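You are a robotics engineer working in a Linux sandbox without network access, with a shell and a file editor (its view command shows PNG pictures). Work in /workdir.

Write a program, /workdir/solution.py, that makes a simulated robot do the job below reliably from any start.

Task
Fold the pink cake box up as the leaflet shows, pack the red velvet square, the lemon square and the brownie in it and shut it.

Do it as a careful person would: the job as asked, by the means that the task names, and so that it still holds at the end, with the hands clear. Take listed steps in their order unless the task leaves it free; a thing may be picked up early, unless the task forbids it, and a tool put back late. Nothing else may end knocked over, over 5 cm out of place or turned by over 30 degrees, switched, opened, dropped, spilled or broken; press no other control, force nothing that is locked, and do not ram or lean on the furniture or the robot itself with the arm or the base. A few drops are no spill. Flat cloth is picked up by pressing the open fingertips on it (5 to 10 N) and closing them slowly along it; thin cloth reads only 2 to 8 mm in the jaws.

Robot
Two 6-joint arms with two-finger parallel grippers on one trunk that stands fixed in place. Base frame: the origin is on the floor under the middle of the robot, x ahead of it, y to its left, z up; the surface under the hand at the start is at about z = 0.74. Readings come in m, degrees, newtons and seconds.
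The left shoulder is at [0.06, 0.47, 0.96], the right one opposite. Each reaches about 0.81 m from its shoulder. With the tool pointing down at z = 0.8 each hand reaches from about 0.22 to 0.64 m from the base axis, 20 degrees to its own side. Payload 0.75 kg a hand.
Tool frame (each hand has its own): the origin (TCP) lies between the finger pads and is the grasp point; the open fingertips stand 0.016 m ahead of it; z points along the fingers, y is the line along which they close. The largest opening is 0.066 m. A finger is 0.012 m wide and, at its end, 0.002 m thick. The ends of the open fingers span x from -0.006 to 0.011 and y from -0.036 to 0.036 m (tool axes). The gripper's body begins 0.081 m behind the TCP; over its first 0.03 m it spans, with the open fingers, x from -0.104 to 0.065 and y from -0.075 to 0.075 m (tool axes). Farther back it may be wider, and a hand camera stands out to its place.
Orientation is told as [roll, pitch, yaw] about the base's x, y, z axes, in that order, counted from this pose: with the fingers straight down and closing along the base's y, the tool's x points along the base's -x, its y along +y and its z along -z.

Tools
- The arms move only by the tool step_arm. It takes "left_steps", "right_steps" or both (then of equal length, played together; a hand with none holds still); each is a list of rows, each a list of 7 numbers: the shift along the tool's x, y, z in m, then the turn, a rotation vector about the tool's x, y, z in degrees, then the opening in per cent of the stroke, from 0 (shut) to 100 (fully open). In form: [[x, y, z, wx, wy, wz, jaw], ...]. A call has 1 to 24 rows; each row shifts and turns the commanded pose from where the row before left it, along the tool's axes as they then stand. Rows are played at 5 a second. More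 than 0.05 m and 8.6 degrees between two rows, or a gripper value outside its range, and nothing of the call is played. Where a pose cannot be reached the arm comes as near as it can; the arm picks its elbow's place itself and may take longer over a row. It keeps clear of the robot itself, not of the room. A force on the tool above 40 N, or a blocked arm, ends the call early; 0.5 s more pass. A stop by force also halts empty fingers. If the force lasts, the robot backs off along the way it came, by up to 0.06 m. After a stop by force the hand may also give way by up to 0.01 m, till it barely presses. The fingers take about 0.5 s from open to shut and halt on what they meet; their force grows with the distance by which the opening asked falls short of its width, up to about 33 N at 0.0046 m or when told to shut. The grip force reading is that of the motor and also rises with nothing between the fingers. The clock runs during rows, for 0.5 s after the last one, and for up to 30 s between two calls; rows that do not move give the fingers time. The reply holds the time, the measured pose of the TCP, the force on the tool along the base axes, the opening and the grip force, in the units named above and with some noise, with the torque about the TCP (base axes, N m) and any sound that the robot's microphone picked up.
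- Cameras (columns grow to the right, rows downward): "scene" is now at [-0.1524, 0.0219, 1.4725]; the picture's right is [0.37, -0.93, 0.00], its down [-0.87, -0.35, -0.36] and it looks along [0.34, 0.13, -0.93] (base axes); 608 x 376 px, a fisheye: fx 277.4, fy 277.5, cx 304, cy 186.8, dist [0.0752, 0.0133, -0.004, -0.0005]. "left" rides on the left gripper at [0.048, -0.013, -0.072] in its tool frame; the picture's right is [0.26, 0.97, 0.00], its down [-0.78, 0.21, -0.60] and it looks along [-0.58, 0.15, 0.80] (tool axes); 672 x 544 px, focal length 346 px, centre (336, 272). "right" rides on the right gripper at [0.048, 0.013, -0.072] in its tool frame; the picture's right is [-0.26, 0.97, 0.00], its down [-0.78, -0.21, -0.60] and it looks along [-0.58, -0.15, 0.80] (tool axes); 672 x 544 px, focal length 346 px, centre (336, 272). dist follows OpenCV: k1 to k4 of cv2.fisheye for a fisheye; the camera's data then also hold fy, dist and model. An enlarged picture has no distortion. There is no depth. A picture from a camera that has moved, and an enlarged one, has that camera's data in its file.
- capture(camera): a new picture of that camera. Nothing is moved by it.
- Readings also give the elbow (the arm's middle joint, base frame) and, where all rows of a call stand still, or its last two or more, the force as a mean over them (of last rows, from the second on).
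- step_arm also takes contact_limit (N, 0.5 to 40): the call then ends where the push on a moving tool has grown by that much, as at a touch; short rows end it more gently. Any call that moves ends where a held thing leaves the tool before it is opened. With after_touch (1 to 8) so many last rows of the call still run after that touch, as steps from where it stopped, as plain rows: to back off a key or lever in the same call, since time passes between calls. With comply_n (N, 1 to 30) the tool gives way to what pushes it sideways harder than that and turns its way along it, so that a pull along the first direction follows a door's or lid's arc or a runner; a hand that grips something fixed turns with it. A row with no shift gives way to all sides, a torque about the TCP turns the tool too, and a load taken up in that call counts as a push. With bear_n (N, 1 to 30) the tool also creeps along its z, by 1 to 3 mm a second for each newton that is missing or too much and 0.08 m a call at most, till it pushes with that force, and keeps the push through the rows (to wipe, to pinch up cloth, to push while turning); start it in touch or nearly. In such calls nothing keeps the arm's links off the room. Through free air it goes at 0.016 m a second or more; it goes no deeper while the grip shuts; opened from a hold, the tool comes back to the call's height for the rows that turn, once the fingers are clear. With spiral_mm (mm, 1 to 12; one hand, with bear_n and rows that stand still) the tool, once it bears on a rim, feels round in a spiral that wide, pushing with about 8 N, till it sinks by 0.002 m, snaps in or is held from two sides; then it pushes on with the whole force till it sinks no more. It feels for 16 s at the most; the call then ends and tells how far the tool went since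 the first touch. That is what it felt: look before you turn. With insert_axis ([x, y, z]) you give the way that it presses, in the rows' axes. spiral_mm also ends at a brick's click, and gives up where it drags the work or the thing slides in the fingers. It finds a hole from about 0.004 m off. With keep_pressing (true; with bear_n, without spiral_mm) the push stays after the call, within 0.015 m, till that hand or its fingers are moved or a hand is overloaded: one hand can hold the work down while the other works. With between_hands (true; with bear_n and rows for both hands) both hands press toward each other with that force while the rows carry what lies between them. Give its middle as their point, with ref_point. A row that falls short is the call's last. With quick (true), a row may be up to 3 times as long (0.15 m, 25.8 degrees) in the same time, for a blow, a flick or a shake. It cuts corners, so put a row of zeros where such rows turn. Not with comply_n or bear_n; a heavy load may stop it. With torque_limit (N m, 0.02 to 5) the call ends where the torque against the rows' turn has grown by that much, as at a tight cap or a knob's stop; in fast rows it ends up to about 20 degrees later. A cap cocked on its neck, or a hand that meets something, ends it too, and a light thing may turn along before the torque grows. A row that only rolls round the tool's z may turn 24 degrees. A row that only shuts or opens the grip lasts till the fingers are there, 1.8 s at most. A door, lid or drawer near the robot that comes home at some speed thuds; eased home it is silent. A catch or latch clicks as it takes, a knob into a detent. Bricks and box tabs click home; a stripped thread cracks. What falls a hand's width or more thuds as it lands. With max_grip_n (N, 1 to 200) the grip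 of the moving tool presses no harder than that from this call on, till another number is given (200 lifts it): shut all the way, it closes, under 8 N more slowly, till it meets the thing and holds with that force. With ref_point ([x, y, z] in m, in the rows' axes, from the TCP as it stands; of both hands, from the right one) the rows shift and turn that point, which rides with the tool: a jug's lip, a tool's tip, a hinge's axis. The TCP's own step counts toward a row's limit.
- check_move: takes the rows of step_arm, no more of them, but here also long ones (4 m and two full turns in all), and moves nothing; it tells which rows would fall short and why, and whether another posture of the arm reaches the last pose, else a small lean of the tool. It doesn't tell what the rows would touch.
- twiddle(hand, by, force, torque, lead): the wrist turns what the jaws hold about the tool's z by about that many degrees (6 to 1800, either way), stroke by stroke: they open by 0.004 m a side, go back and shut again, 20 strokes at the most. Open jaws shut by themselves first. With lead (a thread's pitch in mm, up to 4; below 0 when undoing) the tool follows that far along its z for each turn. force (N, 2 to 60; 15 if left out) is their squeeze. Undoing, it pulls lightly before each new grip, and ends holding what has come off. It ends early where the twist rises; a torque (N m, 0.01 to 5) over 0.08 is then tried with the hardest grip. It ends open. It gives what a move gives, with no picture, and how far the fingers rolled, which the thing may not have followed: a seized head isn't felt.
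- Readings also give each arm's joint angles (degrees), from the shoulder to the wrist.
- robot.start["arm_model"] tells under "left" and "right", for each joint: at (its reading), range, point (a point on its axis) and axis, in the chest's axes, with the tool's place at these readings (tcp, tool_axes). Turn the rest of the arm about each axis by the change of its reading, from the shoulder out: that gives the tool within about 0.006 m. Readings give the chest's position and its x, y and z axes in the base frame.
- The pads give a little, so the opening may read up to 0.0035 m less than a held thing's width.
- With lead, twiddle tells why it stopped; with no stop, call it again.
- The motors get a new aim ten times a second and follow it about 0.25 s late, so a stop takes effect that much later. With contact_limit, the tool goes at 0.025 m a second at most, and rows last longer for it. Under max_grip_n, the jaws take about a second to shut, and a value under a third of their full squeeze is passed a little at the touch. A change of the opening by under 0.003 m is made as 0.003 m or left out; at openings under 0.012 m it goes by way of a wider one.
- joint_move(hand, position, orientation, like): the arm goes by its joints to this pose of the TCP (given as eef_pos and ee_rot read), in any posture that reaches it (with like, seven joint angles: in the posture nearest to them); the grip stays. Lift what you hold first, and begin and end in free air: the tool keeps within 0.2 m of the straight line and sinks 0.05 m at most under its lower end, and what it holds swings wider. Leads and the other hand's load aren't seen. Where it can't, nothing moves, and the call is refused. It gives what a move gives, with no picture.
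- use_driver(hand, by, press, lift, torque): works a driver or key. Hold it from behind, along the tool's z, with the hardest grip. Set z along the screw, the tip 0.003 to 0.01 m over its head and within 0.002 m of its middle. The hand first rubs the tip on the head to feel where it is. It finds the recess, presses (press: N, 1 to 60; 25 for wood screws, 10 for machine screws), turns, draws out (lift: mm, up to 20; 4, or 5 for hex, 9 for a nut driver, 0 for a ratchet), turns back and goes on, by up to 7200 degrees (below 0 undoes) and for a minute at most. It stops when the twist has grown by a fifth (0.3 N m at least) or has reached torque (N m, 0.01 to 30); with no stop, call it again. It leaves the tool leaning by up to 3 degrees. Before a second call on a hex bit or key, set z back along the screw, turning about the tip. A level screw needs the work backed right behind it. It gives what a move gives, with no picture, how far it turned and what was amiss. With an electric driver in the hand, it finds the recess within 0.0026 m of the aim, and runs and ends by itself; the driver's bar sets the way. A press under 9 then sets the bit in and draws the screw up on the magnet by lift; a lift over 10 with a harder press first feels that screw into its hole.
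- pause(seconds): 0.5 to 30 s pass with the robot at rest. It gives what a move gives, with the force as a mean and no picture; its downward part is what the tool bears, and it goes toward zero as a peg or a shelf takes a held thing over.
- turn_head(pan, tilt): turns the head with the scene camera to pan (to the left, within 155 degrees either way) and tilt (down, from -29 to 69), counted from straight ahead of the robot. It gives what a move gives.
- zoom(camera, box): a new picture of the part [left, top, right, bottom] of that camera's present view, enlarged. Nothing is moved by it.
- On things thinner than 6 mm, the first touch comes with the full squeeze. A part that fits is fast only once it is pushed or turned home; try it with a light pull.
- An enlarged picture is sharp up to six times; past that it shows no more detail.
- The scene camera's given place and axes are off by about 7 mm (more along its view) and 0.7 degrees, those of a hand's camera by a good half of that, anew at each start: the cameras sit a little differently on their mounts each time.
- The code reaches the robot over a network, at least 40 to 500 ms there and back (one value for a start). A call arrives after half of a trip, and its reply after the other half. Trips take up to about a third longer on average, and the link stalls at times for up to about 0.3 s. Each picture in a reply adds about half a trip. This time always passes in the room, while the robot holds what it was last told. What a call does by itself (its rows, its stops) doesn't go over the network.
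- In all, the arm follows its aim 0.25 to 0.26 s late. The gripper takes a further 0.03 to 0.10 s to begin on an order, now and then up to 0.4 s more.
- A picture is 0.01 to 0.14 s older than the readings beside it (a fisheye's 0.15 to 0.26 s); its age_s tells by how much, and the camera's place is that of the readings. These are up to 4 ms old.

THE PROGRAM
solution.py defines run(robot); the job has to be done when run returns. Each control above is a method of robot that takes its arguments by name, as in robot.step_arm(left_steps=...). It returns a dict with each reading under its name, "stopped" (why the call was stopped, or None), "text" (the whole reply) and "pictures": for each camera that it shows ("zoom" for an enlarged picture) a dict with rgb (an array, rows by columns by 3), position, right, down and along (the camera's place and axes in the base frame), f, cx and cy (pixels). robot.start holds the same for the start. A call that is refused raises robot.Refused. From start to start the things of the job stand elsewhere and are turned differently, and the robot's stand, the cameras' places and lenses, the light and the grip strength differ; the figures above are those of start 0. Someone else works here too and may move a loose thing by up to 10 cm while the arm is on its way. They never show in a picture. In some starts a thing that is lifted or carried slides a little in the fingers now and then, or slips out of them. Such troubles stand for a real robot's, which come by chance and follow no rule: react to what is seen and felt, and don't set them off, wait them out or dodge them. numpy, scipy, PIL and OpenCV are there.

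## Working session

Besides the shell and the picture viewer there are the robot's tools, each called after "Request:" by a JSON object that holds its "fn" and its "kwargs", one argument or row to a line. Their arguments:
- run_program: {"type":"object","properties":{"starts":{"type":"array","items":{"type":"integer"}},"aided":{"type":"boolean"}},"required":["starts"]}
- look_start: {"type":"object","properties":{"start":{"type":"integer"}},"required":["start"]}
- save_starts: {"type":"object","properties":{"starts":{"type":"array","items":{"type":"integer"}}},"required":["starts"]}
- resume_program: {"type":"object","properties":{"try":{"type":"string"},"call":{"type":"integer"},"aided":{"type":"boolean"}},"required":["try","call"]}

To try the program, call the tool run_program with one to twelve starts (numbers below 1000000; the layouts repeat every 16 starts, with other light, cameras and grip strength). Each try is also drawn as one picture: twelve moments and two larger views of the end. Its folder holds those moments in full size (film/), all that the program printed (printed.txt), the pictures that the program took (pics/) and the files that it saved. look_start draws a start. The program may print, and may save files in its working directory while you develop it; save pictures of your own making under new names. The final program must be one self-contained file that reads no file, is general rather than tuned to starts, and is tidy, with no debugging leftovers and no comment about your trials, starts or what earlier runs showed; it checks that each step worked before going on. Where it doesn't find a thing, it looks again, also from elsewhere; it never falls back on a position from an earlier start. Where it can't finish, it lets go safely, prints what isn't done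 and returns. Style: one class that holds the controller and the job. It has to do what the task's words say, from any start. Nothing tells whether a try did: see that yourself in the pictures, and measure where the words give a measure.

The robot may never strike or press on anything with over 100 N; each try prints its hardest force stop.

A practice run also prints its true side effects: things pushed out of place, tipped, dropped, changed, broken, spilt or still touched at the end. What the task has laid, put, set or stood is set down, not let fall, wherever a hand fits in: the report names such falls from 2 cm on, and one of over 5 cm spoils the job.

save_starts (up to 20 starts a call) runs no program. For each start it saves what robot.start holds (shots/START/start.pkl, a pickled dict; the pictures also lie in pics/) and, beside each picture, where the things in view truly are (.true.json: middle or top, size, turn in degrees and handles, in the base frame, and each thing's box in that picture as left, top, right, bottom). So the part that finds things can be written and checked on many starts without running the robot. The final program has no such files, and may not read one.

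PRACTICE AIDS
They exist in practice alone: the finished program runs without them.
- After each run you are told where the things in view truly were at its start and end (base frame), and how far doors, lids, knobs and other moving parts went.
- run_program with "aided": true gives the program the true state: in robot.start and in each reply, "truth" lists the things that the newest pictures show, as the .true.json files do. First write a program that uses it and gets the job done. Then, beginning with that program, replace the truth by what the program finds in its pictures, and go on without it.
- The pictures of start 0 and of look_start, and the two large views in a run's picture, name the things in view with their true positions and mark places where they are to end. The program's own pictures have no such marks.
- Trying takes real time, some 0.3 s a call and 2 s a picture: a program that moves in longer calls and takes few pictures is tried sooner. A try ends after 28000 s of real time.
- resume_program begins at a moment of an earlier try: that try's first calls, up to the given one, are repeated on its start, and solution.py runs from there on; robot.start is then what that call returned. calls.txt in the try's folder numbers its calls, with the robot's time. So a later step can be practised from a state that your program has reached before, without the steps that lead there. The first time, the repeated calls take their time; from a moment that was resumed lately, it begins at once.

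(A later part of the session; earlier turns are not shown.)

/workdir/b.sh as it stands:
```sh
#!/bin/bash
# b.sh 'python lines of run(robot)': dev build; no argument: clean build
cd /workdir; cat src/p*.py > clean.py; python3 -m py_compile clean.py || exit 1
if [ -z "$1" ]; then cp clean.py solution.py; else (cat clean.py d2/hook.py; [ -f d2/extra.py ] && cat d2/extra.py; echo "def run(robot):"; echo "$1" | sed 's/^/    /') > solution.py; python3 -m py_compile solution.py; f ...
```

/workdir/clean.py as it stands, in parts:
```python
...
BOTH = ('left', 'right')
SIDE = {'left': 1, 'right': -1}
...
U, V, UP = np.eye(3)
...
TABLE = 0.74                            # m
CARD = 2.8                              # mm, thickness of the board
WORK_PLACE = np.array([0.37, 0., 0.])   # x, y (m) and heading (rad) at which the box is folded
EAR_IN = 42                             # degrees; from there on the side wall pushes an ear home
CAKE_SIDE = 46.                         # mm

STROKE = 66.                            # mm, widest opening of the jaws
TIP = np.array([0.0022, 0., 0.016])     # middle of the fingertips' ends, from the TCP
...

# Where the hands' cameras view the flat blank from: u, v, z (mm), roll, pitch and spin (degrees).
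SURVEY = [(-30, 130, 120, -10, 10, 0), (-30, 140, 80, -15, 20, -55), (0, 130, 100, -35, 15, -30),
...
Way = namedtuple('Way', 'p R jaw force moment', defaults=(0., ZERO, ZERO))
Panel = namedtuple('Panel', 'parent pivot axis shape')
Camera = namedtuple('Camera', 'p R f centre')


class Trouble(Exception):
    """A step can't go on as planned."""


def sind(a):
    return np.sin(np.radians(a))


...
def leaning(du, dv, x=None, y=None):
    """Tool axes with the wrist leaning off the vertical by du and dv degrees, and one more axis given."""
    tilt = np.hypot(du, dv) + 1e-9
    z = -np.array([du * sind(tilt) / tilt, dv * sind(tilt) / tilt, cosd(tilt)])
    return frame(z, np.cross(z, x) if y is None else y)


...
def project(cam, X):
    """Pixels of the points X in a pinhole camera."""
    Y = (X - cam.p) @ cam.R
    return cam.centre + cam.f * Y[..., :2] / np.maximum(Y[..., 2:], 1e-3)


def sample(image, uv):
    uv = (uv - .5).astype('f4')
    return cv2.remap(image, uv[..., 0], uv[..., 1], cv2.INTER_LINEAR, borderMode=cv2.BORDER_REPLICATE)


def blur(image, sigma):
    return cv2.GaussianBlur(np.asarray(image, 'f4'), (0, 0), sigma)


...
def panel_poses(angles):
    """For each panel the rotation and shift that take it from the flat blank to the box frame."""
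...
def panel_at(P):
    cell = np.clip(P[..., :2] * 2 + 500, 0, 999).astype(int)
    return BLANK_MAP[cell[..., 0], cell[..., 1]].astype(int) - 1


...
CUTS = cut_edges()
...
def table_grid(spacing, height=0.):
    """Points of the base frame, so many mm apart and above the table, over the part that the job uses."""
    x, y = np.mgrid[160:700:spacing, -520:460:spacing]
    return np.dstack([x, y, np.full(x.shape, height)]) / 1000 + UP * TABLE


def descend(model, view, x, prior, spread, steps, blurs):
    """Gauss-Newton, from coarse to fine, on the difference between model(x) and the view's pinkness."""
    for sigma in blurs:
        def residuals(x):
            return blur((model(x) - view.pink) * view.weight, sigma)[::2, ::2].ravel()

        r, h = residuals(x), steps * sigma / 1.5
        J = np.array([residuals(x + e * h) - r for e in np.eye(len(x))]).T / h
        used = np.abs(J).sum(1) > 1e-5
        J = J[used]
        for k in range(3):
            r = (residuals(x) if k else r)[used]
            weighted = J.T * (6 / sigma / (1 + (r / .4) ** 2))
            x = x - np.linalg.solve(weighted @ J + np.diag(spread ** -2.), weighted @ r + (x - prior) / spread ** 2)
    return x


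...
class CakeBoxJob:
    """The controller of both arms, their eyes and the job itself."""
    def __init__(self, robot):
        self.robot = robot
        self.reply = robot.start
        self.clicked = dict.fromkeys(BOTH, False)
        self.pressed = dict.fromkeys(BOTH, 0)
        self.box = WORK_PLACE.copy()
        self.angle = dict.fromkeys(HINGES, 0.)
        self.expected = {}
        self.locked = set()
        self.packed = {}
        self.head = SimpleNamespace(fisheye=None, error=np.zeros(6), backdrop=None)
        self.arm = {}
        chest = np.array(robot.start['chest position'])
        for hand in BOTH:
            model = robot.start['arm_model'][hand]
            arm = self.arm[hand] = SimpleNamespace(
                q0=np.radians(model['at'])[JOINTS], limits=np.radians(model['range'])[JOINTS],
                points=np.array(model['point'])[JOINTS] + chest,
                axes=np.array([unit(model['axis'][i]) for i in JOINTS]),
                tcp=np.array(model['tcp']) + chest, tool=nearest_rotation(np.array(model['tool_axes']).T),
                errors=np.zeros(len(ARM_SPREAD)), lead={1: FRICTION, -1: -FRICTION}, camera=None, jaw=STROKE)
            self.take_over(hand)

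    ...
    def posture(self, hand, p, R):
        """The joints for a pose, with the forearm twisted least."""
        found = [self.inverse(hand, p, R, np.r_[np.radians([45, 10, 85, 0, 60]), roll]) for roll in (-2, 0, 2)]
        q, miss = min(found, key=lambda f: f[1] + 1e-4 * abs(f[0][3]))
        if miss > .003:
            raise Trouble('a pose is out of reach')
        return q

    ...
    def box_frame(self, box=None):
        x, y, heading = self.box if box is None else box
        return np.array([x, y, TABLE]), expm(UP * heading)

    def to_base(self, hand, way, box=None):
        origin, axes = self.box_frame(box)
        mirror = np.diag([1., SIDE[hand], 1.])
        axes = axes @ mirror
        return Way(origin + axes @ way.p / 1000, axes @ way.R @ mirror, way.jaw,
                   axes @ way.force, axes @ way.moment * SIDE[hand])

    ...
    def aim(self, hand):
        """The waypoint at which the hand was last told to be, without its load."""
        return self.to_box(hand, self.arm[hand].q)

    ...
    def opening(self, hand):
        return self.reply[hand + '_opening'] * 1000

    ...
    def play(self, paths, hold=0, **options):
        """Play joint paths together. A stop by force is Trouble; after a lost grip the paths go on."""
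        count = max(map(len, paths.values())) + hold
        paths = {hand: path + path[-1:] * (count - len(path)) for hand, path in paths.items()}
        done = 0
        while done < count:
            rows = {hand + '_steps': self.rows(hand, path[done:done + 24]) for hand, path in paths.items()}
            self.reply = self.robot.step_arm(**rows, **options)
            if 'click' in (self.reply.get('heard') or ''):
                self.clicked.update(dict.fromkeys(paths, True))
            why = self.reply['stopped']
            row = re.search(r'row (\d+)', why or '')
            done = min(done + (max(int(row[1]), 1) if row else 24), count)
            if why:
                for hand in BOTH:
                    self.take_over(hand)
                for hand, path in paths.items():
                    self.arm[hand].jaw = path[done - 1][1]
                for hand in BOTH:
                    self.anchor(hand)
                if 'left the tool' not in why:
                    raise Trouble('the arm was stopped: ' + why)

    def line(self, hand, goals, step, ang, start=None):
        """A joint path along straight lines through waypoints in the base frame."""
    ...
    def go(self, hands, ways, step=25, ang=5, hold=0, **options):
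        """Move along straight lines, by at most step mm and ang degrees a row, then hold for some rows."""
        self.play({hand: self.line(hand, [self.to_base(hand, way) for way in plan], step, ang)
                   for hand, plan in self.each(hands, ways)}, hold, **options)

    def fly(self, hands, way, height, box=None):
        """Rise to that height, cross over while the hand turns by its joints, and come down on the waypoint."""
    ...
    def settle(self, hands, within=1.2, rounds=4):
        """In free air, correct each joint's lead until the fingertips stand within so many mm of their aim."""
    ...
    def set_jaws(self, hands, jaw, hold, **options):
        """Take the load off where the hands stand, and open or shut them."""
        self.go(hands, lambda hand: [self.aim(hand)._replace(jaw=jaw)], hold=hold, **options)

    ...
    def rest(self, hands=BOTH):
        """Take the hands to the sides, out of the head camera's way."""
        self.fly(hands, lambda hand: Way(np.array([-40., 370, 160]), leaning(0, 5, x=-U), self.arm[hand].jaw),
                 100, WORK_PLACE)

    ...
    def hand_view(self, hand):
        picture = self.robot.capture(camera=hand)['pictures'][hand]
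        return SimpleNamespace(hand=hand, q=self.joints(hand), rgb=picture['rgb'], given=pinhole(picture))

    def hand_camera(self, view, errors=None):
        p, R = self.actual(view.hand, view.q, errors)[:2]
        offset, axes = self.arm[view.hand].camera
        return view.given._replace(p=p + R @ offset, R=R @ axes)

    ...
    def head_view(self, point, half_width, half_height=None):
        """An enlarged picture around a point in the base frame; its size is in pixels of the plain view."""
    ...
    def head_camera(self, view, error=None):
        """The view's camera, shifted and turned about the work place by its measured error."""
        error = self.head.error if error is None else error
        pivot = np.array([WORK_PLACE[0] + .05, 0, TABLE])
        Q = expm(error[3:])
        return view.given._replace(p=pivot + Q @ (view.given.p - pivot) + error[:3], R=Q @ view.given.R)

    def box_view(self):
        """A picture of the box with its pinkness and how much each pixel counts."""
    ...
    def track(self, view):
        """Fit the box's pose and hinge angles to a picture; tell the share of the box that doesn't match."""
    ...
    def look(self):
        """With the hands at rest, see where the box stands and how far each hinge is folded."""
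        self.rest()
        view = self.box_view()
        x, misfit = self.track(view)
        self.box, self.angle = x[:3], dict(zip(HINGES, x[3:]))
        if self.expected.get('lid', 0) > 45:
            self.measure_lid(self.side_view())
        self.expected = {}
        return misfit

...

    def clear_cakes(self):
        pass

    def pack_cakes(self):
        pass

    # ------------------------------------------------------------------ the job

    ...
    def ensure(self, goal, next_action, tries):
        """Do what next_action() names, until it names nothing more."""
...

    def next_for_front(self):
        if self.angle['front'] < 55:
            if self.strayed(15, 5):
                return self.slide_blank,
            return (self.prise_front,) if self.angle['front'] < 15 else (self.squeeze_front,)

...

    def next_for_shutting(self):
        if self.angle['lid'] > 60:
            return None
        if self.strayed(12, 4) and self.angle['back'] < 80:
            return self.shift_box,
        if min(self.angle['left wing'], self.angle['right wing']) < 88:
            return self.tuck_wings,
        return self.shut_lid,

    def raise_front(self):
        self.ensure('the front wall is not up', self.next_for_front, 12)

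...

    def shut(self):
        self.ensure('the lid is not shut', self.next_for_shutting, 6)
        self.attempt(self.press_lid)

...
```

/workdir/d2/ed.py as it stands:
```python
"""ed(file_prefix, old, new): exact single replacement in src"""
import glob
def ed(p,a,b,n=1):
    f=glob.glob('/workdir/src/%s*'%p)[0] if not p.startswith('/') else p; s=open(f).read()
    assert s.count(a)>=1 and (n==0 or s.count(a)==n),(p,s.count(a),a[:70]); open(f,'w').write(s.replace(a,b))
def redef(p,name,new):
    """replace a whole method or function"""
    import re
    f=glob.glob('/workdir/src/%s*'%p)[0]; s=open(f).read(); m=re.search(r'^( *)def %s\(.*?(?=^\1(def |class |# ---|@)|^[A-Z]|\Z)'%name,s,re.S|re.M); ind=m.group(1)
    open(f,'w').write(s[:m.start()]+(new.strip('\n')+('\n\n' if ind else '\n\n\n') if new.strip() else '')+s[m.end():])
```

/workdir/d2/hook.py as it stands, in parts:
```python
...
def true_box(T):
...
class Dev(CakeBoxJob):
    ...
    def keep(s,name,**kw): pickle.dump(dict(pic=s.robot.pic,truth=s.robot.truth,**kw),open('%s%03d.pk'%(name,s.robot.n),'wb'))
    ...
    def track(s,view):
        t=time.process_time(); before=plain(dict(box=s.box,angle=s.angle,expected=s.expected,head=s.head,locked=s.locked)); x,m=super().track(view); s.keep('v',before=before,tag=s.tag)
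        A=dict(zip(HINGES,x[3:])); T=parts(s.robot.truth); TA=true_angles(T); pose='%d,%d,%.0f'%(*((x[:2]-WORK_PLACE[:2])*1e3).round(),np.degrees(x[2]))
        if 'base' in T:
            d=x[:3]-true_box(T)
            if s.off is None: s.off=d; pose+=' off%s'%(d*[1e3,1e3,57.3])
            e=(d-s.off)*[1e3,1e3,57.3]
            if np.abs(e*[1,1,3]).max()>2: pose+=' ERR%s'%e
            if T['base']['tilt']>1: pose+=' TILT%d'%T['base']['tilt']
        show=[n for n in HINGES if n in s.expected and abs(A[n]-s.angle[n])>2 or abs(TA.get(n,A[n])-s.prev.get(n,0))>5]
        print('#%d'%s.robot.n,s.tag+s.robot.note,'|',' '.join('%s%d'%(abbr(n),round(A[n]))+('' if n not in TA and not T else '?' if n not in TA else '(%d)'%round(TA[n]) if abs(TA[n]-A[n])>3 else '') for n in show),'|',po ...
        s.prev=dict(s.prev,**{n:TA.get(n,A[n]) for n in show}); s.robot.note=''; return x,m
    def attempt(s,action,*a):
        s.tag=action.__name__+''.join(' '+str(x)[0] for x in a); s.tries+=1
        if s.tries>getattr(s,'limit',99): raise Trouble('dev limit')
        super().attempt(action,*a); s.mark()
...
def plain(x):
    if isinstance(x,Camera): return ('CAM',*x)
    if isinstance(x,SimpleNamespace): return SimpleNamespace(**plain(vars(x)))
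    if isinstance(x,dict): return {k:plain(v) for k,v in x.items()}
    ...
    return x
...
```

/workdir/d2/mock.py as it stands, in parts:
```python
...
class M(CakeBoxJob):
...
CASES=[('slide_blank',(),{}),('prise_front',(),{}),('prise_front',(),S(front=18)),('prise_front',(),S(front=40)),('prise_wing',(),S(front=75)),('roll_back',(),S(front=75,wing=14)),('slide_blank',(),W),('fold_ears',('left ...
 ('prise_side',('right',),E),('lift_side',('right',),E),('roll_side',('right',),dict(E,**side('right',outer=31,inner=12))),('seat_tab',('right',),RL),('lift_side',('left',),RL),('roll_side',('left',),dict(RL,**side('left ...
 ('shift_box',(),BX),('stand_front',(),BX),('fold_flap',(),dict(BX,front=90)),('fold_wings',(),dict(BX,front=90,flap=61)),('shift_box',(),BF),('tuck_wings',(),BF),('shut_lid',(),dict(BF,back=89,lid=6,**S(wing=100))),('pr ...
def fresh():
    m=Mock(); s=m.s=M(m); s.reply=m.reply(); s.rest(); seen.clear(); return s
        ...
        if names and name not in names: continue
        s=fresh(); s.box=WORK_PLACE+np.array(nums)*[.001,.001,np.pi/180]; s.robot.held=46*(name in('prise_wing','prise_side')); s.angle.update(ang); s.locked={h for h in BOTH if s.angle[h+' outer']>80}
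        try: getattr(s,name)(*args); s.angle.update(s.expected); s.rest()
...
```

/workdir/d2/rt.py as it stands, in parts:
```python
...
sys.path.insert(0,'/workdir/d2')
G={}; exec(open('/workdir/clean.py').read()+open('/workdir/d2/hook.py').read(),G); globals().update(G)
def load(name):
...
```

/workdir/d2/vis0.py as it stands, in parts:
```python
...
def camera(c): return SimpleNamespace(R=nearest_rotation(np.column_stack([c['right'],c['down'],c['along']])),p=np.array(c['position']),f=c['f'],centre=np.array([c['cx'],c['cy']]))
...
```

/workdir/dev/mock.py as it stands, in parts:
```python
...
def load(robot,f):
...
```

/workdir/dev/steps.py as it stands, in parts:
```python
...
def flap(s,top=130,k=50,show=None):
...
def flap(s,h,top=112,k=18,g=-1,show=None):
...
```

View /tmp/m.png

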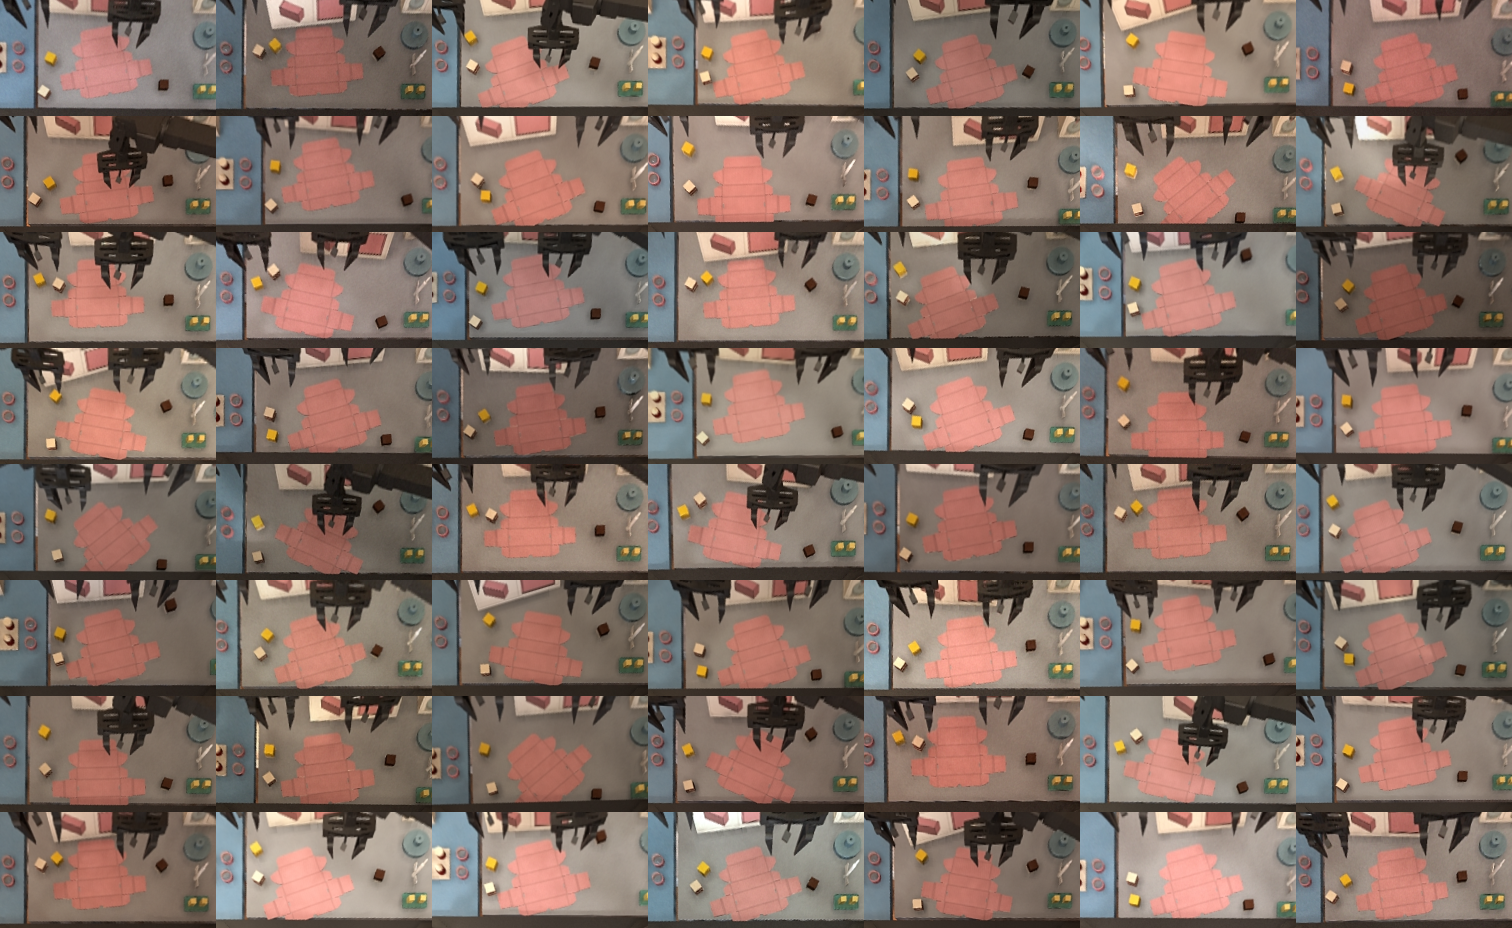

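```bash
cd /workdir && python3 d2/mock.py fold_ears >/dev/null; python3 - <<'E'
import pickle,numpy as np,sys
P=pickle.load(open('/tmp/low.pk','rb'))*1000; P[:,2]-=740
Q=P[P[:,1]>170]
for x in range(270,520,15):
    print(x,[('%2d'%Q[m,2].min() if (m:=(Q[:,0]>=x)&(Q[:,0]<x+15)&(Q[:,1]>=y)&(Q[:,1]<y+20)).any() else '--') for y in range(170,310,20)])
E
```

```text
270 ['32', '23', '31', '--', '33', '32', '--']
285 ['11', '22', '33', '39', '32', '31', '44']
300 ['11', '21', '39', '38', '31', '30', '43']
315 ['22', '24', '32', '37', '30', '29', '42']
330 ['26', '34', '43', '35', '29', '28', '40']
345 ['30', '33', '44', '37', '31', '41', '--']
360 ['43', '42', '44', '41', '37', '44', '--']
375 ['36', '39', '43', '41', '44', '43', '--']
390 ['24', '32', '43', '42', '41', '44', '--']
405 ['24', '31', '--', '42', '39', '44', '--']
420 ['28', '35', '42', '40', '37', '44', '--']
435 ['15', '25', '34', '39', '34', '34', '--']
450 ['17', '29', '36', '37', '32', '32', '--']
465 ['26', '23', '32', '31', '30', '30', '44']
480 ['--', '38', '38', '29', '28', '28', '--']
495 ['--', '--', '--', '28', '27', '27', '--']
510 ['--', '--', '--', '--', '--', '--', '--']
```

```bash
cd /workdir && python3 - <<'E'
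exec(open('d2/ed.py').read())
ed('p1','''CAKE_SIDE = 46.                         # mm

''','''
''')
ed('p1','''Camera = namedtuple('Camera', 'p R f centre')
''','''Camera = namedtuple('Camera', 'p R f centre')

# A cake square: its height (mm), its top's colour as a multiple of the table's, how far the tints
# of that colour may be off, and its slot in the box (left, right or middle).
Cake = namedtuple('Cake', 'height colour spread slot')
CAKES = {'lemon square': Cake(28, (1.57, 1.3, .31), (.35, .15, .5), 1),
         'brownie': Cake(25, (.51, .31, .21), (.5, .2, .25), -1),
         'red velvet square': Cake(30, (1.65, 1.54, 1.34), (.25, .08, .07), 0)}
CAKE_HALF = 23.                         # mm, half a square's side
''')
ed('p1','''# Where the hands' cameras view''','''# Boxes that hold the open gripper: lowest and highest corner, from the fingertips (mm, tool axes).
GRIPPER = np.array([[(-12, -44, -22), (10, 44, 0)], [(-30, -62, -97), (27, 62, -35)],
                    [(-38, -75, -123), (22, 75, -97)], [(22, -24, -115), (66, 24, -92)],
                    [(-122, -22, -162), (-40, 22, -113)]])
PLATFORM_EDGE = np.array([(.18, y, .83) for y in np.arange(-.6, .6, .01)])

# Where the hands' cameras view''')
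ed('p1','''def descend(model''','''def tints(rgb):
    """Brightness and two colour ratios, on a log scale."""
    r, g, b = np.moveaxis(np.log(np.minimum(rgb, 255) + 4.), -1, 0)
    return np.stack([g, r - g, g - b], -1)


def likeness(rgb, colour, spread):
    return np.exp(-.5 * (((tints(rgb) - tints(colour)) / spread) ** 2).sum(-1)).astype('f4')


def table_colour(rgb):
    """The colour of the grey table, which is less red than the card and fills much of every picture."""
    pixels = rgb[::4, ::4].reshape(-1, 3)
    pixels = pixels[(pixels[:, 1] > 55) & (pixels[:, 0] > .75 * pixels[:, 2])]
    ratio = pixels[:, 0] / pixels[:, 1]
    return np.median(pixels[np.abs(ratio / np.percentile(ratio, 25) - 1) < .05], 0)


def cake_outline(pose, z, half=CAKE_HALF):
    """Points of the base frame round a square, z mm above the table, for one pose or many."""
    pose = np.asarray(pose)[..., None]
    points = np.outer(1j ** np.arange(4), half + 1j * np.linspace(-18, 18, 5)).ravel() / 1000
    points = pose[..., 0, :] + 1j * pose[..., 1, :] + np.exp(1j * pose[..., 2, :]) * points
    return np.stack(np.broadcast_arrays(points.real, points.imag, TABLE + z / 1000), -1)


def fit_cake(cake, cam, rgb, pose, floor):
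    """The pose, near the given one, at which a cake's top and outline show clearly; else None."""
    top = floor + cake.height
    middle = sample(rgb, project(cam, cake_outline(pose * [1, 1, 0], top, 0)[None]))
    alike = likeness(rgb, np.median(middle[0], 0), cake.spread)
    for steps in ([.003, .003, .1], [.0006, .0006, .02]):
        poses = pose + np.mgrid[-8:9, -8:9, -8:9].reshape(3, -1).T * steps
        edge = cake_outline(poses, top)
        facing = ((cake_outline(poses, top, CAKE_HALF + 1) - edge) * (cam.p - edge)).sum(-1) > 0
        inner = np.hstack([project(cam, cake_outline(poses, top, CAKE_HALF - d)) for d in (1.5, 3, 5)])
        outer = np.hstack([project(cam, cake_outline(poses, top - facing * cake.height, CAKE_HALF + d))
                           for d in (1.5, 3, 5)])
        score = sample(alike, inner).mean(1) - sample(alike, outer).mean(1)
        best = score.argmax()
        pose = poses[best]
    if score[best] > .55 and (outer[best] > 0).all() and (outer[best] < rgb.shape[1::-1]).all():
        return pose


def descend(model''')
ed('p2','''        self.packed = {}
''','''        self.cakes = {}
        self.carrying = False
''')
ed('p2',"""                if 'left the tool' not in why:""","""                if self.carrying or 'left the tool' not in why:""")
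ed('p2','''"""Play joint paths together. A stop by force is Trouble; after a lost grip the paths go on."""''','''"""Play joint paths together. A stop is Trouble, but after a lost grip on the card the paths go on."""''')
E
cat > src/p5_cakes.py <<'E'
    # ------------------------------------------------------------------ seeing the cakes

    def table_view(self):
        """The head camera's picture of the whole table, and its camera."""
        view = self.head_view(np.array([.42, 0, TABLE]), 150, 90)
        return self.head_camera(view), blur(view.rgb, 1)

    def box_place(self, u, v):
        """The pose of something that stands square in the box."""
        origin, axes = self.box_frame()
        return np.r_[(origin + axes @ [u, v, 0] / 1000)[:2], self.box[2]]

    def in_box(self, pose):
        """Where a square stands in the box frame, and by how many degrees it is turned from square."""
        origin, axes = self.box_frame()
        u, v = (pose - origin)[:2] @ axes[:2, :2] * 1000
        return u, v, (np.degrees(pose[2] - self.box[2]) + 45) % 90 - 45

    def floor_under(self, pose):
        """The height of what a cake stands on: the card or the table."""
        panel = panel_at(np.array(self.in_box(pose)))
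        return CARD * (panel == 0 or panel > 0 and not self.locked)

    def spot_cakes(self, cam, rgb):
        """Note the poses of those cakes that a picture shows."""
        radius = np.hypot(*np.mgrid[-56:57:4, -56:57:4])
        core, ring = radius < 20, (radius > 42) & (radius < 55)
        for name, cake in CAKES.items():
            cells = table_grid(4, cake.height)
            alike = likeness(sample(rgb, project(cam, cells)), table_colour(rgb) * cake.colour, cake.spread)
            _, score, _, (col, row) = cv2.minMaxLoc(cv2.filter2D(alike, -1, core / core.sum() - 2 * ring / ring.sum()))
            guess = cells[row, col] * [1, 1, 0]
            pose = fit_cake(cake, cam, rgb, guess, self.floor_under(guess)) if score > .25 else None
            if pose is not None:
                self.cakes[name] = pose

    def find_cakes(self):
        """Look for the cakes whose place isn't known: with the head, then from above each side of the table."""
        if len(self.cakes) < len(CAKES):
            self.spot_cakes(*self.table_view())
        for hand in BOTH:
            for u in (-20, 130):
                if len(self.cakes) < len(CAKES):
                    self.fly(hand, Way(np.array([u, 300., 170]), leaning(-10, 0, x=-U), STROKE), 170, WORK_PLACE)
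                    view = self.hand_view(hand)
                    self.spot_cakes(self.hand_camera(view), blur(view.rgb, 1))
                    self.spot_cakes(*self.table_view())
                    self.rest(hand)
        for name in CAKES:
            if name not in self.cakes:
                raise Trouble(f'the {name} was not found')

    def leeway(self, cells):
        """For cells 4 mm apart: the distance (mm) from where the card or a hand comes low during the folding."""
        u, v = np.moveaxis((cells - WORK_PLACE)[..., :2] * 1000, -1, 0)
        swept = (np.abs(u - 20) < 110) & (np.abs(v) < 290) | (np.abs(u - 140) < 35) & (v < 0) & (v > -262)
        for share in np.linspace(0, 1, 5):
            origin, axes = self.box_frame(self.box + share * (WORK_PLACE - self.box))
            swept |= panel_at((cells - origin) @ axes * 1000) >= 0
        return 4 * cv2.distanceTransform(np.uint8(~swept), cv2.DIST_L2, 5)

    def cake_in_the_way(self):
        cells = table_grid(4)
        leeway = self.leeway(cells)
        for name, pose in self.cakes.items():
            if leeway.flat[np.linalg.norm((cells - pose)[..., :2], axis=-1).argmin()] < 40:
                return name

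    def free_spot(self, hand, name):
        """The nearest place on the bare table where a cake is out of the way and can be taken again."""
        cam, rgb = self.table_view()
        cells = table_grid(4)
        bare = likeness(sample(rgb, project(cam, cells)), table_colour(rgb), (.3, .08, .07)) > .12
        for other, pose in self.cakes.items():
            for z in (0, CAKES[other].height):
                at_z = cells + (cam.p - cells) * z / 1000 / (cam.p[2] - TABLE)
                bare |= np.linalg.norm((at_z - pose)[..., :2], axis=-1) < .038
        allowed = (4 * cv2.distanceTransform(np.uint8(bare), cv2.DIST_L2, 5) > 34) & (self.leeway(cells) > 45)
        allowed &= (np.abs(SIDE[hand] * cells[..., 1] - .29) < .09) & (np.abs(cells[..., 0] - .48) < .15)
        for other, pose in self.cakes.items():
            allowed &= (np.abs(cells - pose)[..., :2] > (.062, .084)).any(-1) | (other == name)
        if not allowed.any():
            raise Trouble(f'there is no free place for the {name}')
        spots = cells[allowed][:, :2]
        return np.r_[spots[np.linalg.norm(spots - self.cakes[name][:2], axis=1).argmin()], SIDE[hand] * .1]

    # ------------------------------------------------------------------ handling the cakes

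    @staticmethod
    def cake_way(name, z, jaw):
        """The waypoint, in a cake's own frame, that holds it z mm above the table."""
        return Way(UP * (CAKES[name].height - 14 + z), leaning(-12, 0, x=U), jaw)

    def go_over(self, hand, name, stops, jaw=0., step=12, hold=1):
        """Take the hand through stops, each of them a pose of the cake and its height above the table."""
        ways = [self.to_base(hand, self.cake_way(name, z, jaw), pose) for pose, z in stops]
        self.play({hand: self.line(hand, ways, step, 5)}, hold)

    def best_grip(self, hand, name):
        """The cake's pose, turned by so many quarters that the gripper has room and the wrist turns little."""
        origin, axes = self.box_frame()
        R, t = map(np.array, zip(*panel_poses(self.angle).values()))
        card = np.einsum('nij,nj->ni', R[CUTS.panel], CUTS.p) + t[CUTS.panel]
        things = np.vstack([PLATFORM_EDGE, origin + card[card[:, 2] > 8] @ axes.T / 1000] + [
            cake_outline(pose, CAKES[other].height) for other, pose in self.cakes.items() if other != name])
        x, y, yaw = self.cakes[name]
        grips = []
        for twist in SIDE[hand] * yaw % (np.pi / 2) + np.pi / 2 * np.arange(-1, 3):
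            pose = np.array([x, y, SIDE[hand] * twist])
            low, high = (self.to_base(hand, self.cake_way(name, z, 0), pose) for z in (0, 85))
            try:
                roll = SIDE[hand] * self.posture(hand, high.p, high.R)[5]
            except Trouble:
                continue
            if abs(roll - twist + 2.5) < 1:
                points = ((things - low.p) @ low.R * 1000)[:, None]
                room = np.linalg.norm(points - np.clip(points, GRIPPER[:, 0], GRIPPER[:, 1]), axis=-1).min()
                grips.append((min(room, 20) - 3 * abs(twist), *pose))
        if not grips:
            raise Trouble(f'the {name} is out of reach')
        return np.array(max(grips)[1:])

    def pick_cake(self, hand, name):
        """Hover over a cake until the hand's camera shows it between the fingers, and grip it lightly."""
        pose, jaw = self.best_grip(hand, name), 60
        floor = self.floor_under(pose)
        del self.cakes[name]
        self.fly(hand, self.cake_way(name, floor + 28, jaw), 110, pose)
        for _ in range(4):
            self.settle(hand)
            view = self.hand_view(hand)
            before, pose = pose, fit_cake(CAKES[name], self.hand_camera(view), blur(view.rgb, 1), pose, floor)
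            if pose is None:
                break
            self.go_over(hand, name, [(pose, floor + 28), (pose, floor + 20)], jaw)
            if (np.abs(pose - before) < (.006, .006, .1)).all():
                self.settle(hand)
                self.go_over(hand, name, [(pose, floor)], jaw, 5)
                self.settle(hand, rounds=2)
                self.set_jaws(hand, 0, 9, max_grip_n=3.5)
                if abs(self.opening(hand) - 44) < 6:
                    return pose
                break
        raise Trouble(f'the {name} was not between the fingers')

    def carry_cake(self, hand, name, legs, floor):
        """Carry the held cake along the legs, checking that it is still there, and set it down at their end."""
        pose = legs[-1][-1][0]
        self.carrying = True
        try:
            for stops in legs:
                self.go_over(hand, name, stops)
                self.settle(hand, rounds=2)
                if self.opening(hand) < 38:
                    raise Trouble(f'the {name} slipped out')
            self.go_over(hand, name, [(pose, floor)], step=3, hold=2)
        finally:
            self.carrying = False
        self.set_jaws(hand, 52, 4)
        self.cakes[name] = pose

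    def hand_for(self, name):
        return 'left' if self.in_box(self.cakes[name])[1] > 0 else 'right'

    def park_cake(self, name):
        """Set a cake aside."""
        hand = self.hand_for(name)
        spot = self.free_spot(hand, name)
        pose = self.pick_cake(hand, name)
        self.carry_cake(hand, name, [[(pose, 38), ((pose + spot) / 2, 38), (spot, 38)], [(spot, 8)]], 0)
        self.go_over(hand, name, [(spot, 30)], 52, 6)

    def way_in(self, v):
        """Stops that lead down into the box in front of the overhanging flap."""
        return [(self.box_place(u, v), z) for u, z in ((-10, 85), (-9, 45), (4, 10))]

    def pack_cake(self, name):
        """Put a cake in its slot; the outer slots are as far out as the fingers have room."""
        hand = self.hand_for(name)
        stops = self.way_in(47 * CAKES[name].slot)
        pose = self.pick_cake(hand, name)
        beside = self.box_place(-10, self.in_box(pose)[1])
        self.carry_cake(hand, name, [[(pose, 85), ((pose + beside) / 2, 85), (beside, 85), stops[0]], stops[1:]], CARD)
        self.go_over(hand, name, [(stops[2][0], 22)] + stops[1::-1], 52, 6)

    def spread_cakes(self):
        """Open the jaws between the outer cakes, to make room for the middle one."""
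        stops, name = self.way_in(0), 'lemon square'
        self.fly('right', self.cake_way(name, 85, 0), 100, stops[0][0])
        self.settle('right')
        self.go_over('right', name, stops[1:] + [(stops[2][0], CARD)], step=8)
        self.settle('right')
        here = self.aim('right')
        self.go('right', [here._replace(jaw=jaw) for jaw in (20, *range(28, 59, 5), 58, 58, 58, 45, 30)],
                hold=1, max_grip_n=200)
        self.go_over('right', name, stops[1::-1], 30)

E
python3 - <<'E'
exec(open('/workdir/d2/ed.py').read())
ed('p6','''    def next_for_shutting(self):''','''    def next_for_packing(self):
        self.find_cakes()
        at = {cake.slot: self.in_box(self.cakes[name]) for name, cake in CAKES.items()}
        for name, cake in CAKES.items():
            u, v, turned = at[cake.slot]
            if abs(u - 4) > 12 or abs(v - 54 * cake.slot) > 16:
                if not cake.slot and min(at[1][1], -at[-1][1]) < 56:
                    return self.spread_cakes,
                return self.pack_cake, name

    def next_for_shutting(self):''')
ed('p6','''    def shut(self):''','''    def pack_cakes(self):
        self.ensure('the cakes are not packed', self.next_for_packing, 12)

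    def shut(self):''')
ed('p6','''    def next_for_front(self):''','''    def next_for_room(self):
        """A cake that lies where the folding needs room is set aside first."""
        self.find_cakes()
        name = self.cake_in_the_way()
        return name and (self.park_cake, name)

    def next_for_front(self):''')
ed('p6','''    def raise_front(self):''','''    def clear_cakes(self):
        self.ensure('the cakes are in the way', self.next_for_room, 9)

    def raise_front(self):''')
ed('p3','''        view = self.box_view()
        x, misfit = self.track(view)''','''        view = self.box_view()
        cam = self.head_camera(view)
        self.spot_cakes(cam, blur(view.rgb, 1))
        for name, pose in self.cakes.items():
            corners = np.vstack([cake_outline(pose, z, CAKE_HALF + 4) for z in (0, CAKES[name].height + CARD)])
            cv2.fillConvexPoly(view.weight, cv2.convexHull(np.int32(project(cam, corners) / 2)), 0)
        x, misfit = self.track(view)''')
E
./b.sh && cat > d2/ck.py <<'E'
"""offline cake detector on saved pictures"""
import pickle,glob,sys,time,numpy as np,cv2
exec(open('/workdir/clean.py').read())
np.set_printoptions(precision=1,suppress=True,linewidth=200)
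class Mk:
    start=pickle.load(open('/workdir/shots/7/start.pkl','rb'))
for f in sorted(sum([glob.glob(a) for a in sys.argv[1:]],[])):
    d=pickle.load(open(f,'rb')); e=d['pic']; cam=Camera(*d['cam'][-4:]); s=CakeBoxJob(Mk); s.locked={'left'}; t=time.time()
    rgb=blur(e['rgb'],1); s.spot_cakes(cam,rgb); T={t['name']:t for t in d['truth']}
    print(f[-7:],table_colour(rgb),'%.1fs'%(time.time()-t),*['%s %s'%(n[:3],np.r_[(p[:2]-T[n]['centre'][:2])*1e3,(np.degrees(p[2])-T[n]['yaw']+45)%90-45]) for n,p in s.cakes.items()])
E
python3 d2/ck.py 'runs/087_start2/[ch]*.pk'
```

```text
c401.pk [101.3 119.  128.1] 0.0s
c402.pk [158.8 148.3 136.1] 0.1s bro [ 4.2 12.   1.1]
h404.pk [169.7 155.3 144.4] 0.2s lem [-4.8  5.6 -0.6] red [-0.8  4.4  0.1]
h406.pk [152.8 139.7 129.3] 0.2s lem [-5.8  5.6 -0.6] red [-0.2  5.6  0.1]
h408.pk [118.6 116.7 117.2] 0.1s lem [-1.6  7.4  0.5]
h410.pk [158.8 145.3 134. ] 0.2s lem [-2.4  7.2  0.5]
h412.pk [143.6 131.7 121.2] 0.2s bro [4.8 6.2 1.1]
h414.pk [147.2 135.2 125. ] 0.2s bro [2.4 7.6 0.8]
```

```bash
cd /workdir && python3 - <<'E'
exec(open('d2/ed.py').read())
redef('p1','table_colour','''
def in_picture(uv, image):
    return ((uv > 0) & (uv < image.shape[1::-1])).all(-1)


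def table_colour(cam, rgb):
    """The colour of the table before the robot: of what isn't dark there, the less red part."""
    cells = table_grid(4)
    uv = project(cam, cells)
    pixels = sample(rgb, uv)[in_picture(uv, rgb) & (np.abs(cells - (.43, -.07, 0))[..., :2] < (.19, .35)).all(-1)]
    pixels = pixels[pixels[:, 1] > .6 * np.percentile(pixels[:, 1], 75)]
    ratio = pixels[:, 0] / pixels[:, 1]
    return np.median(pixels[ratio < 1.05 * np.percentile(ratio, 25)], 0)
''')
ed('p1',"(outer[best] > 0).all() and (outer[best] < rgb.shape[1::-1]).all()","in_picture(outer[best], rgb).all()")
ed('p5','table_colour(rgb)','table_colour(cam, rgb)',2)
ed('/workdir/d2/ck.py','table_colour(rgb)','table_colour(cam,rgb)')
ed('/workdir/d2/mock.py',"def fresh():","""CK={'lemon square':np.array([.55,.235,.3]),'red velvet square':np.array([.615,.24,.1]),'brownie':np.array([.44,-.34,-.1])}
CASES+=[('pack_cake',(n,),BF) for n in CK]+[('spread_cakes',(),BF),('park_cake',('brownie',),{})]
M.hand_view=lambda s,h:SimpleNamespace(rgb=np.zeros((9,9,3))); M.hand_camera=lambda s,v:None; M.free_spot=lambda s,h,n:np.array([.55,SIDE[h]*.3,SIDE[h]*.1]); fit_cake=lambda c,cam,rgb,pose,floor:pose
def fresh():""")
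ed('/workdir/d2/mock.py',"s.robot.held=46*(name in('prise_wing','prise_side'));","s.robot.held=46*(name in('prise_wing','prise_side','pack_cake','park_cake')); s.cakes=dict(CK);")
E
./b.sh; python3 d2/ck.py 'runs/087_start2/[ch]*.pk'; python3 d2/mock.py pack_cake spread_cakes park_cake
python3 - <<'E'
import sys; sys.argv=['x']; __name__='m'
exec(open('/workdir/d2/mock.py').read())
s=fresh()
for th in (0,45,90,135,180,225):
  for xy in((.55,.235),(.3,.25),(.44,.4)):
    w=s.to_base('left',s.cake_way('brownie',0,0),np.r_[xy,np.radians(th)]); w2=s.to_base('right',s.cake_way('brownie',0,0),np.r_[xy[0],-xy[1],-np.radians(th)])
    try: print(th,xy,np.degrees(s.posture('left',w.p,w.R)).round(),np.degrees(s.posture('right',w2.p,w2.R)).round()[5])
    except Trouble: print(th,xy,'no')
E
```

```text
c401.pk [157.8 147.9 136.6] 0.2s lem [-1.6  5.6  1.7] red [1.6 4.4 1.2]
c402.pk [161.7 151.3 139.7] 0.1s bro [ 4.2 12.   1.1]
h404.pk [173.2 159.2 147.9] 0.2s lem [-4.8  5.6 -0.6] red [-0.8  4.4  0.1]
h406.pk [159.3 145.5 134.6] 0.2s lem [-5.8  5.6 -0.6] red [-0.2  5.6  0.1]
h408.pk [162.  148.2 136.9] 0.2s lem [-1.8  7.8  0.5]
h410.pk [161.5 147.4 136.3] 0.2s lem [-2.4  7.2  0.5]
h412.pk [138.5 126.6 115.8] 0.2s bro [4.8 6.2 1.1]
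h414.pk [141.1 129.2 118.6] 0.2s bro [2.8 7.6 0.8]
TROUBLE pack_cake the brownie is out of reach [1465, 1409]
TROUBLE park_cake the brownie is out of reach [1453, 1409]
rows 455
0 (0.55, 0.235) [  28.   45.   80.   -8.   45. -147.] -147.0
0 (0.3, 0.25) [  49.   18.  133.  -25.   22. -109.] -109.0
0 (0.44, 0.4) [  12.   23.  123.   -7.   22. -162.] -162.0
45 (0.55, 0.235) [ 30.  50.  69. -14.  58. -98.] -98.0
45 (0.3, 0.25) [ 51.  22. 126. -21.  35. -67.] -67.0
45 (0.44, 0.4) [  17.   26.  118.  -20.   32. -102.] -102.0
90 (0.55, 0.235) [ 30.  58.  53. -11.  75. -57.] -57.0
90 (0.3, 0.25) [ 48.  26. 119. -11.  45. -33.] -33.0
90 (0.44, 0.4) [ 17.  30. 109. -16.  45. -61.] -61.0
135 (0.55, 0.235) [ 27.  65.  39.  -4.  88. -17.] -17.0
135 (0.3, 0.25) [ 43.  27. 115.  -1.  50.  -2.] -2.0
135 (0.44, 0.4) [ 14.  34. 102.  -8.  55. -26.] -26.0
180 (0.55, 0.235) [24. 64. 40.  5. 86. 23.] 23.0
180 (0.3, 0.25) [ 37.  26. 118.  10.  46.  30.] 30.0
180 (0.44, 0.4) [  9.  35. 100.   2.  57.   8.] 8.0
225 (0.55, 0.235) [21. 57. 56. 12. 73. 62.] 62.0
225 (0.3, 0.25) [ 34.  22. 125.  20.  37.  63.] 63.0
225 (0.44, 0.4) [  5.  32. 105.  12.  51.  42.] 42.0
```

```bash
cd /workdir && python3 - <<'E'
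exec(open('d2/ed.py').read())
ed('p5',"roll = SIDE[hand] * self.posture(hand, high.p, high.R)[5]","roll = self.posture(hand, high.p, high.R)[5]")
ed('/workdir/d2/hook.py',"""        s.prev=dict(s.prev,**{n:TA.get(n,A[n]) for n in show})""","""        if 'cake' in s.tag and 'base' in T:
            b=true_box(T); out=[]
            for t in s.robot.truth:
                if t['name'] in CAKES:
                    z=(complex(*t['centre'][:2])-complex(*b[:2]))*np.exp(-1j*b[2])*1e3; mine=s.cakes.get(t['name']); keep=s.box; s.box=x[:3]
                    out.append('%s %d,%d,%d'%(t['name'][:3],round(z.real),round(z.imag),(t['yaw']-np.degrees(b[2])+45)%90-45)+(' TILT%d'%t['tilt'] if t['tilt']>2 else '')+(' (%.0f,%.0f,%.0f)'%s.in_box(mine) if mine is not None else ' (?)')); s.box=keep
            print('    ',' | '.join(out))
        s.prev=dict(s.prev,**{n:TA.get(n,A[n]) for n in show})""")
ed('/workdir/d2/hook.py',"""    def attempt(s,action,*a):""","""    def spot_cakes(s,cam,rgb):
        super().spot_cakes(cam,rgb)
        if sys._getframe(1).f_code.co_name!='look': s.keep('c',cam=plain(cam))
    def attempt(s,action,*a):""")
E
python3 d2/mock.py pack_cake spread_cakes park_cake; ./b.sh "s=begin(robot,'077_start2/400'); s.limit=6; s.locked={'left','right'}; play(s,'pack_cakes')"
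```

```text
rows 720
```

Request:
{"fn": "resume_program", "kwargs": {
  "try": "077_start2",
  "call": 400,
  "aided": true
}}

```text
start 2: the program ran to its end; ended at 1025 s after 107 calls; force stops 0; side effects: none; picture: runs/090_start2/film.png
truly, at the start (base frame, m): pink cake box middle [0.331, 0.067, 0.741], turned -70.0 degrees; red velvet square middle [0.415, 0.312, 0.755], turned -31.0 degrees; pink cake box inside top [0.335, 0.068, 0.743], turned -70.0 degrees; lemon square middle [0.556, 0.323, 0.754], turned -55.0 degrees; brownie middle [0.433, -0.281, 0.752], turned 74.0 degrees; pink cake box right front ear middle [0.306, -0.074, 0.741], turned to -0.0 degrees (shut 90.0, open 0.0); pink cake box front wall middle [0.263, 0.042, 0.741], turned to -0.0 degrees (shut 90.0, open 0.0); pink cake box right outer wall middle [0.377, -0.063, 0.741], turned to -0.0 degrees (shut 90.0, open 0.0); pink cake box right wall top middle [0.388, -0.093, 0.741], turned to -0.0 degrees (shut 90.0, open 0.0); pink cake box left lid wing middle [0.427, 0.226, 0.741], turned to 0.0 degrees (shut 90.0, open 0.0); pink cake box left back ear middle [0.356, 0.207, 0.741], turned to 0.0 degrees (shut 90.0, open 0.0); pink cake box right inner wall middle [0.399, -0.123, 0.741], turned to -0.0 degrees (shut 90.0, open 0.0); pink cake box left inner wall middle [0.263, 0.256, 0.741], turned to -0.0 degrees (shut 90.0, open 0.0); pink cake box left wall top middle [0.274, 0.227, 0.741], turned to -0.0 degrees (shut 90.0, open 0.0); pink cake box right back ear middle [0.44, -0.026, 0.741], turned to 0.0 degrees (shut 90.0, open 0.0); pink cake box left outer wall middle [0.285, 0.196, 0.741], turned to -0.0 degrees (shut 90.0, open 0.0)
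truly, at the end (base frame, m): pink cake box middle [0.354, -0.007, 0.741], turned -91.0 degrees; red velvet square middle [0.357, -0.007, 0.758], turned -91.0 degrees; pink cake box inside top [0.358, -0.007, 0.743], turned -91.0 degrees; lemon square middle [0.362, 0.052, 0.757], turned -95.0 degrees; brownie middle [0.36, -0.065, 0.755], turned 93.0 degrees; butter cube middle [0.315, -0.433, 0.757], turned -85.0 degrees; butter plate middle [0.315, -0.46, 0.744], turned -90.0 degrees; butter cube middle [0.315, -0.487, 0.757], turned -94.0 degrees; creaming paddle middle [0.445, -0.46, 0.786], turned 0.0 degrees; push pop lid middle [0.43, 0.473, 0.754], turned -90.0 degrees; swirl-topped sponge middle [0.437, 0.572, 0.766], turned -90.0 degrees; pink cake box right lid wing middle [0.415, -0.119, 0.84], turned to 49.4 degrees (shut 90.0, open 0.0); pink cake box left lid wing middle [0.42, 0.102, 0.841], turned to 49.5 degrees (shut 90.0, open 0.0); pink cake box right wall top middle [0.352, -0.112, 0.8], turned to 86.4 degrees (shut 90.0, open 0.0); pink cake box left wall top middle [0.356, 0.098, 0.8], turned to 87.0 degrees (shut 90.0, open 0.0); pink cake box right outer wall middle [0.352, -0.116, 0.771], turned to 89.5 degrees (shut 90.0, open 0.0)
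truly, parts that move: pink cake box right front ear turns from 90 (shut) to 0 (open) degrees: -0 at the start, -0 to 89.3 on the way, 89.3 at the end; pink cake box front wall turns from 90 (shut) to 0 (open) degrees: -0 at the start, -0 to 90.6 on the way, 90.6 at the end; pink cake box right outer wall turns from 90 (shut) to 0 (open) degrees: -0 at the start, -0 to 89.5 on the way, 89.5 at the end; pink cake box right wall top turns from 90 (shut) to 0 (open) degrees: -0 at the start, -0 to 86.4 on the way, 86.4 at the end; pink cake box left lid wing turns from 90 (shut) to 0 (open) degrees: 0 at the start, 0 to 49.5 on the way, 49.5 at the end; pink cake box left back ear turns from 90 (shut) to 0 (open) degrees: 0 at the start, 0 to 89.2 on the way, 89.2 at the end; pink cake box right inner wall turns from 90 (shut) to 0 (open) degrees: -0 at the start, -0 to 92.9 on the way, 92.9 at the end; pink cake box left inner wall turns from 90 (shut) to 0 (open) degrees: -0 at the start, -0 to 92.3 on the way, 92.3 at the end
#426 pack_cake l | Rbe95? | -11,1,-1 
     red 56,319,-30 (55,317,-30) | lem 6,49,0 (4,48,1) | bro 85,-274,-15 (79,-269,-15)
pack_cake: the brownie was not between the fingers
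#436 pack_cake b |  | -11,1,-1 
     red 56,319,-30 (55,317,-30) | lem 6,49,0 (3,49,2) | bro 137,-292,-17 (?)
#467 pack_cake b |  | -11,1,-1 ERR[ 2.1  0.1 -0.3] 
     red 56,318,-30 (55,317,-29) | lem 6,49,0 (3,49,1) | bro 6,-47,-2 (5,-46,1)
#475 spread_cakes |  | -11,0,-1 
     red 55,320,-30 (54,319,-29) | lem 8,60,-4 (5,59,-5) | bro 6,-57,3 (6,-56,3)
#487 spread_cakes |  | -11,-1,-1 
     red 55,320,-30 (54,319,-29) | lem 7,59,-4 (5,60,-5) | bro 7,-58,4 (6,-57,3)
#507 pack_cake r |  | -11,0,-1 
     red 3,0,0 (0,1,1) | lem 7,59,-4 (5,60,-4) | bro 7,-58,4 (6,-58,8)
NOT DONE: dev limit 
end #507 sim 1025s real 163s cpu 9s
```

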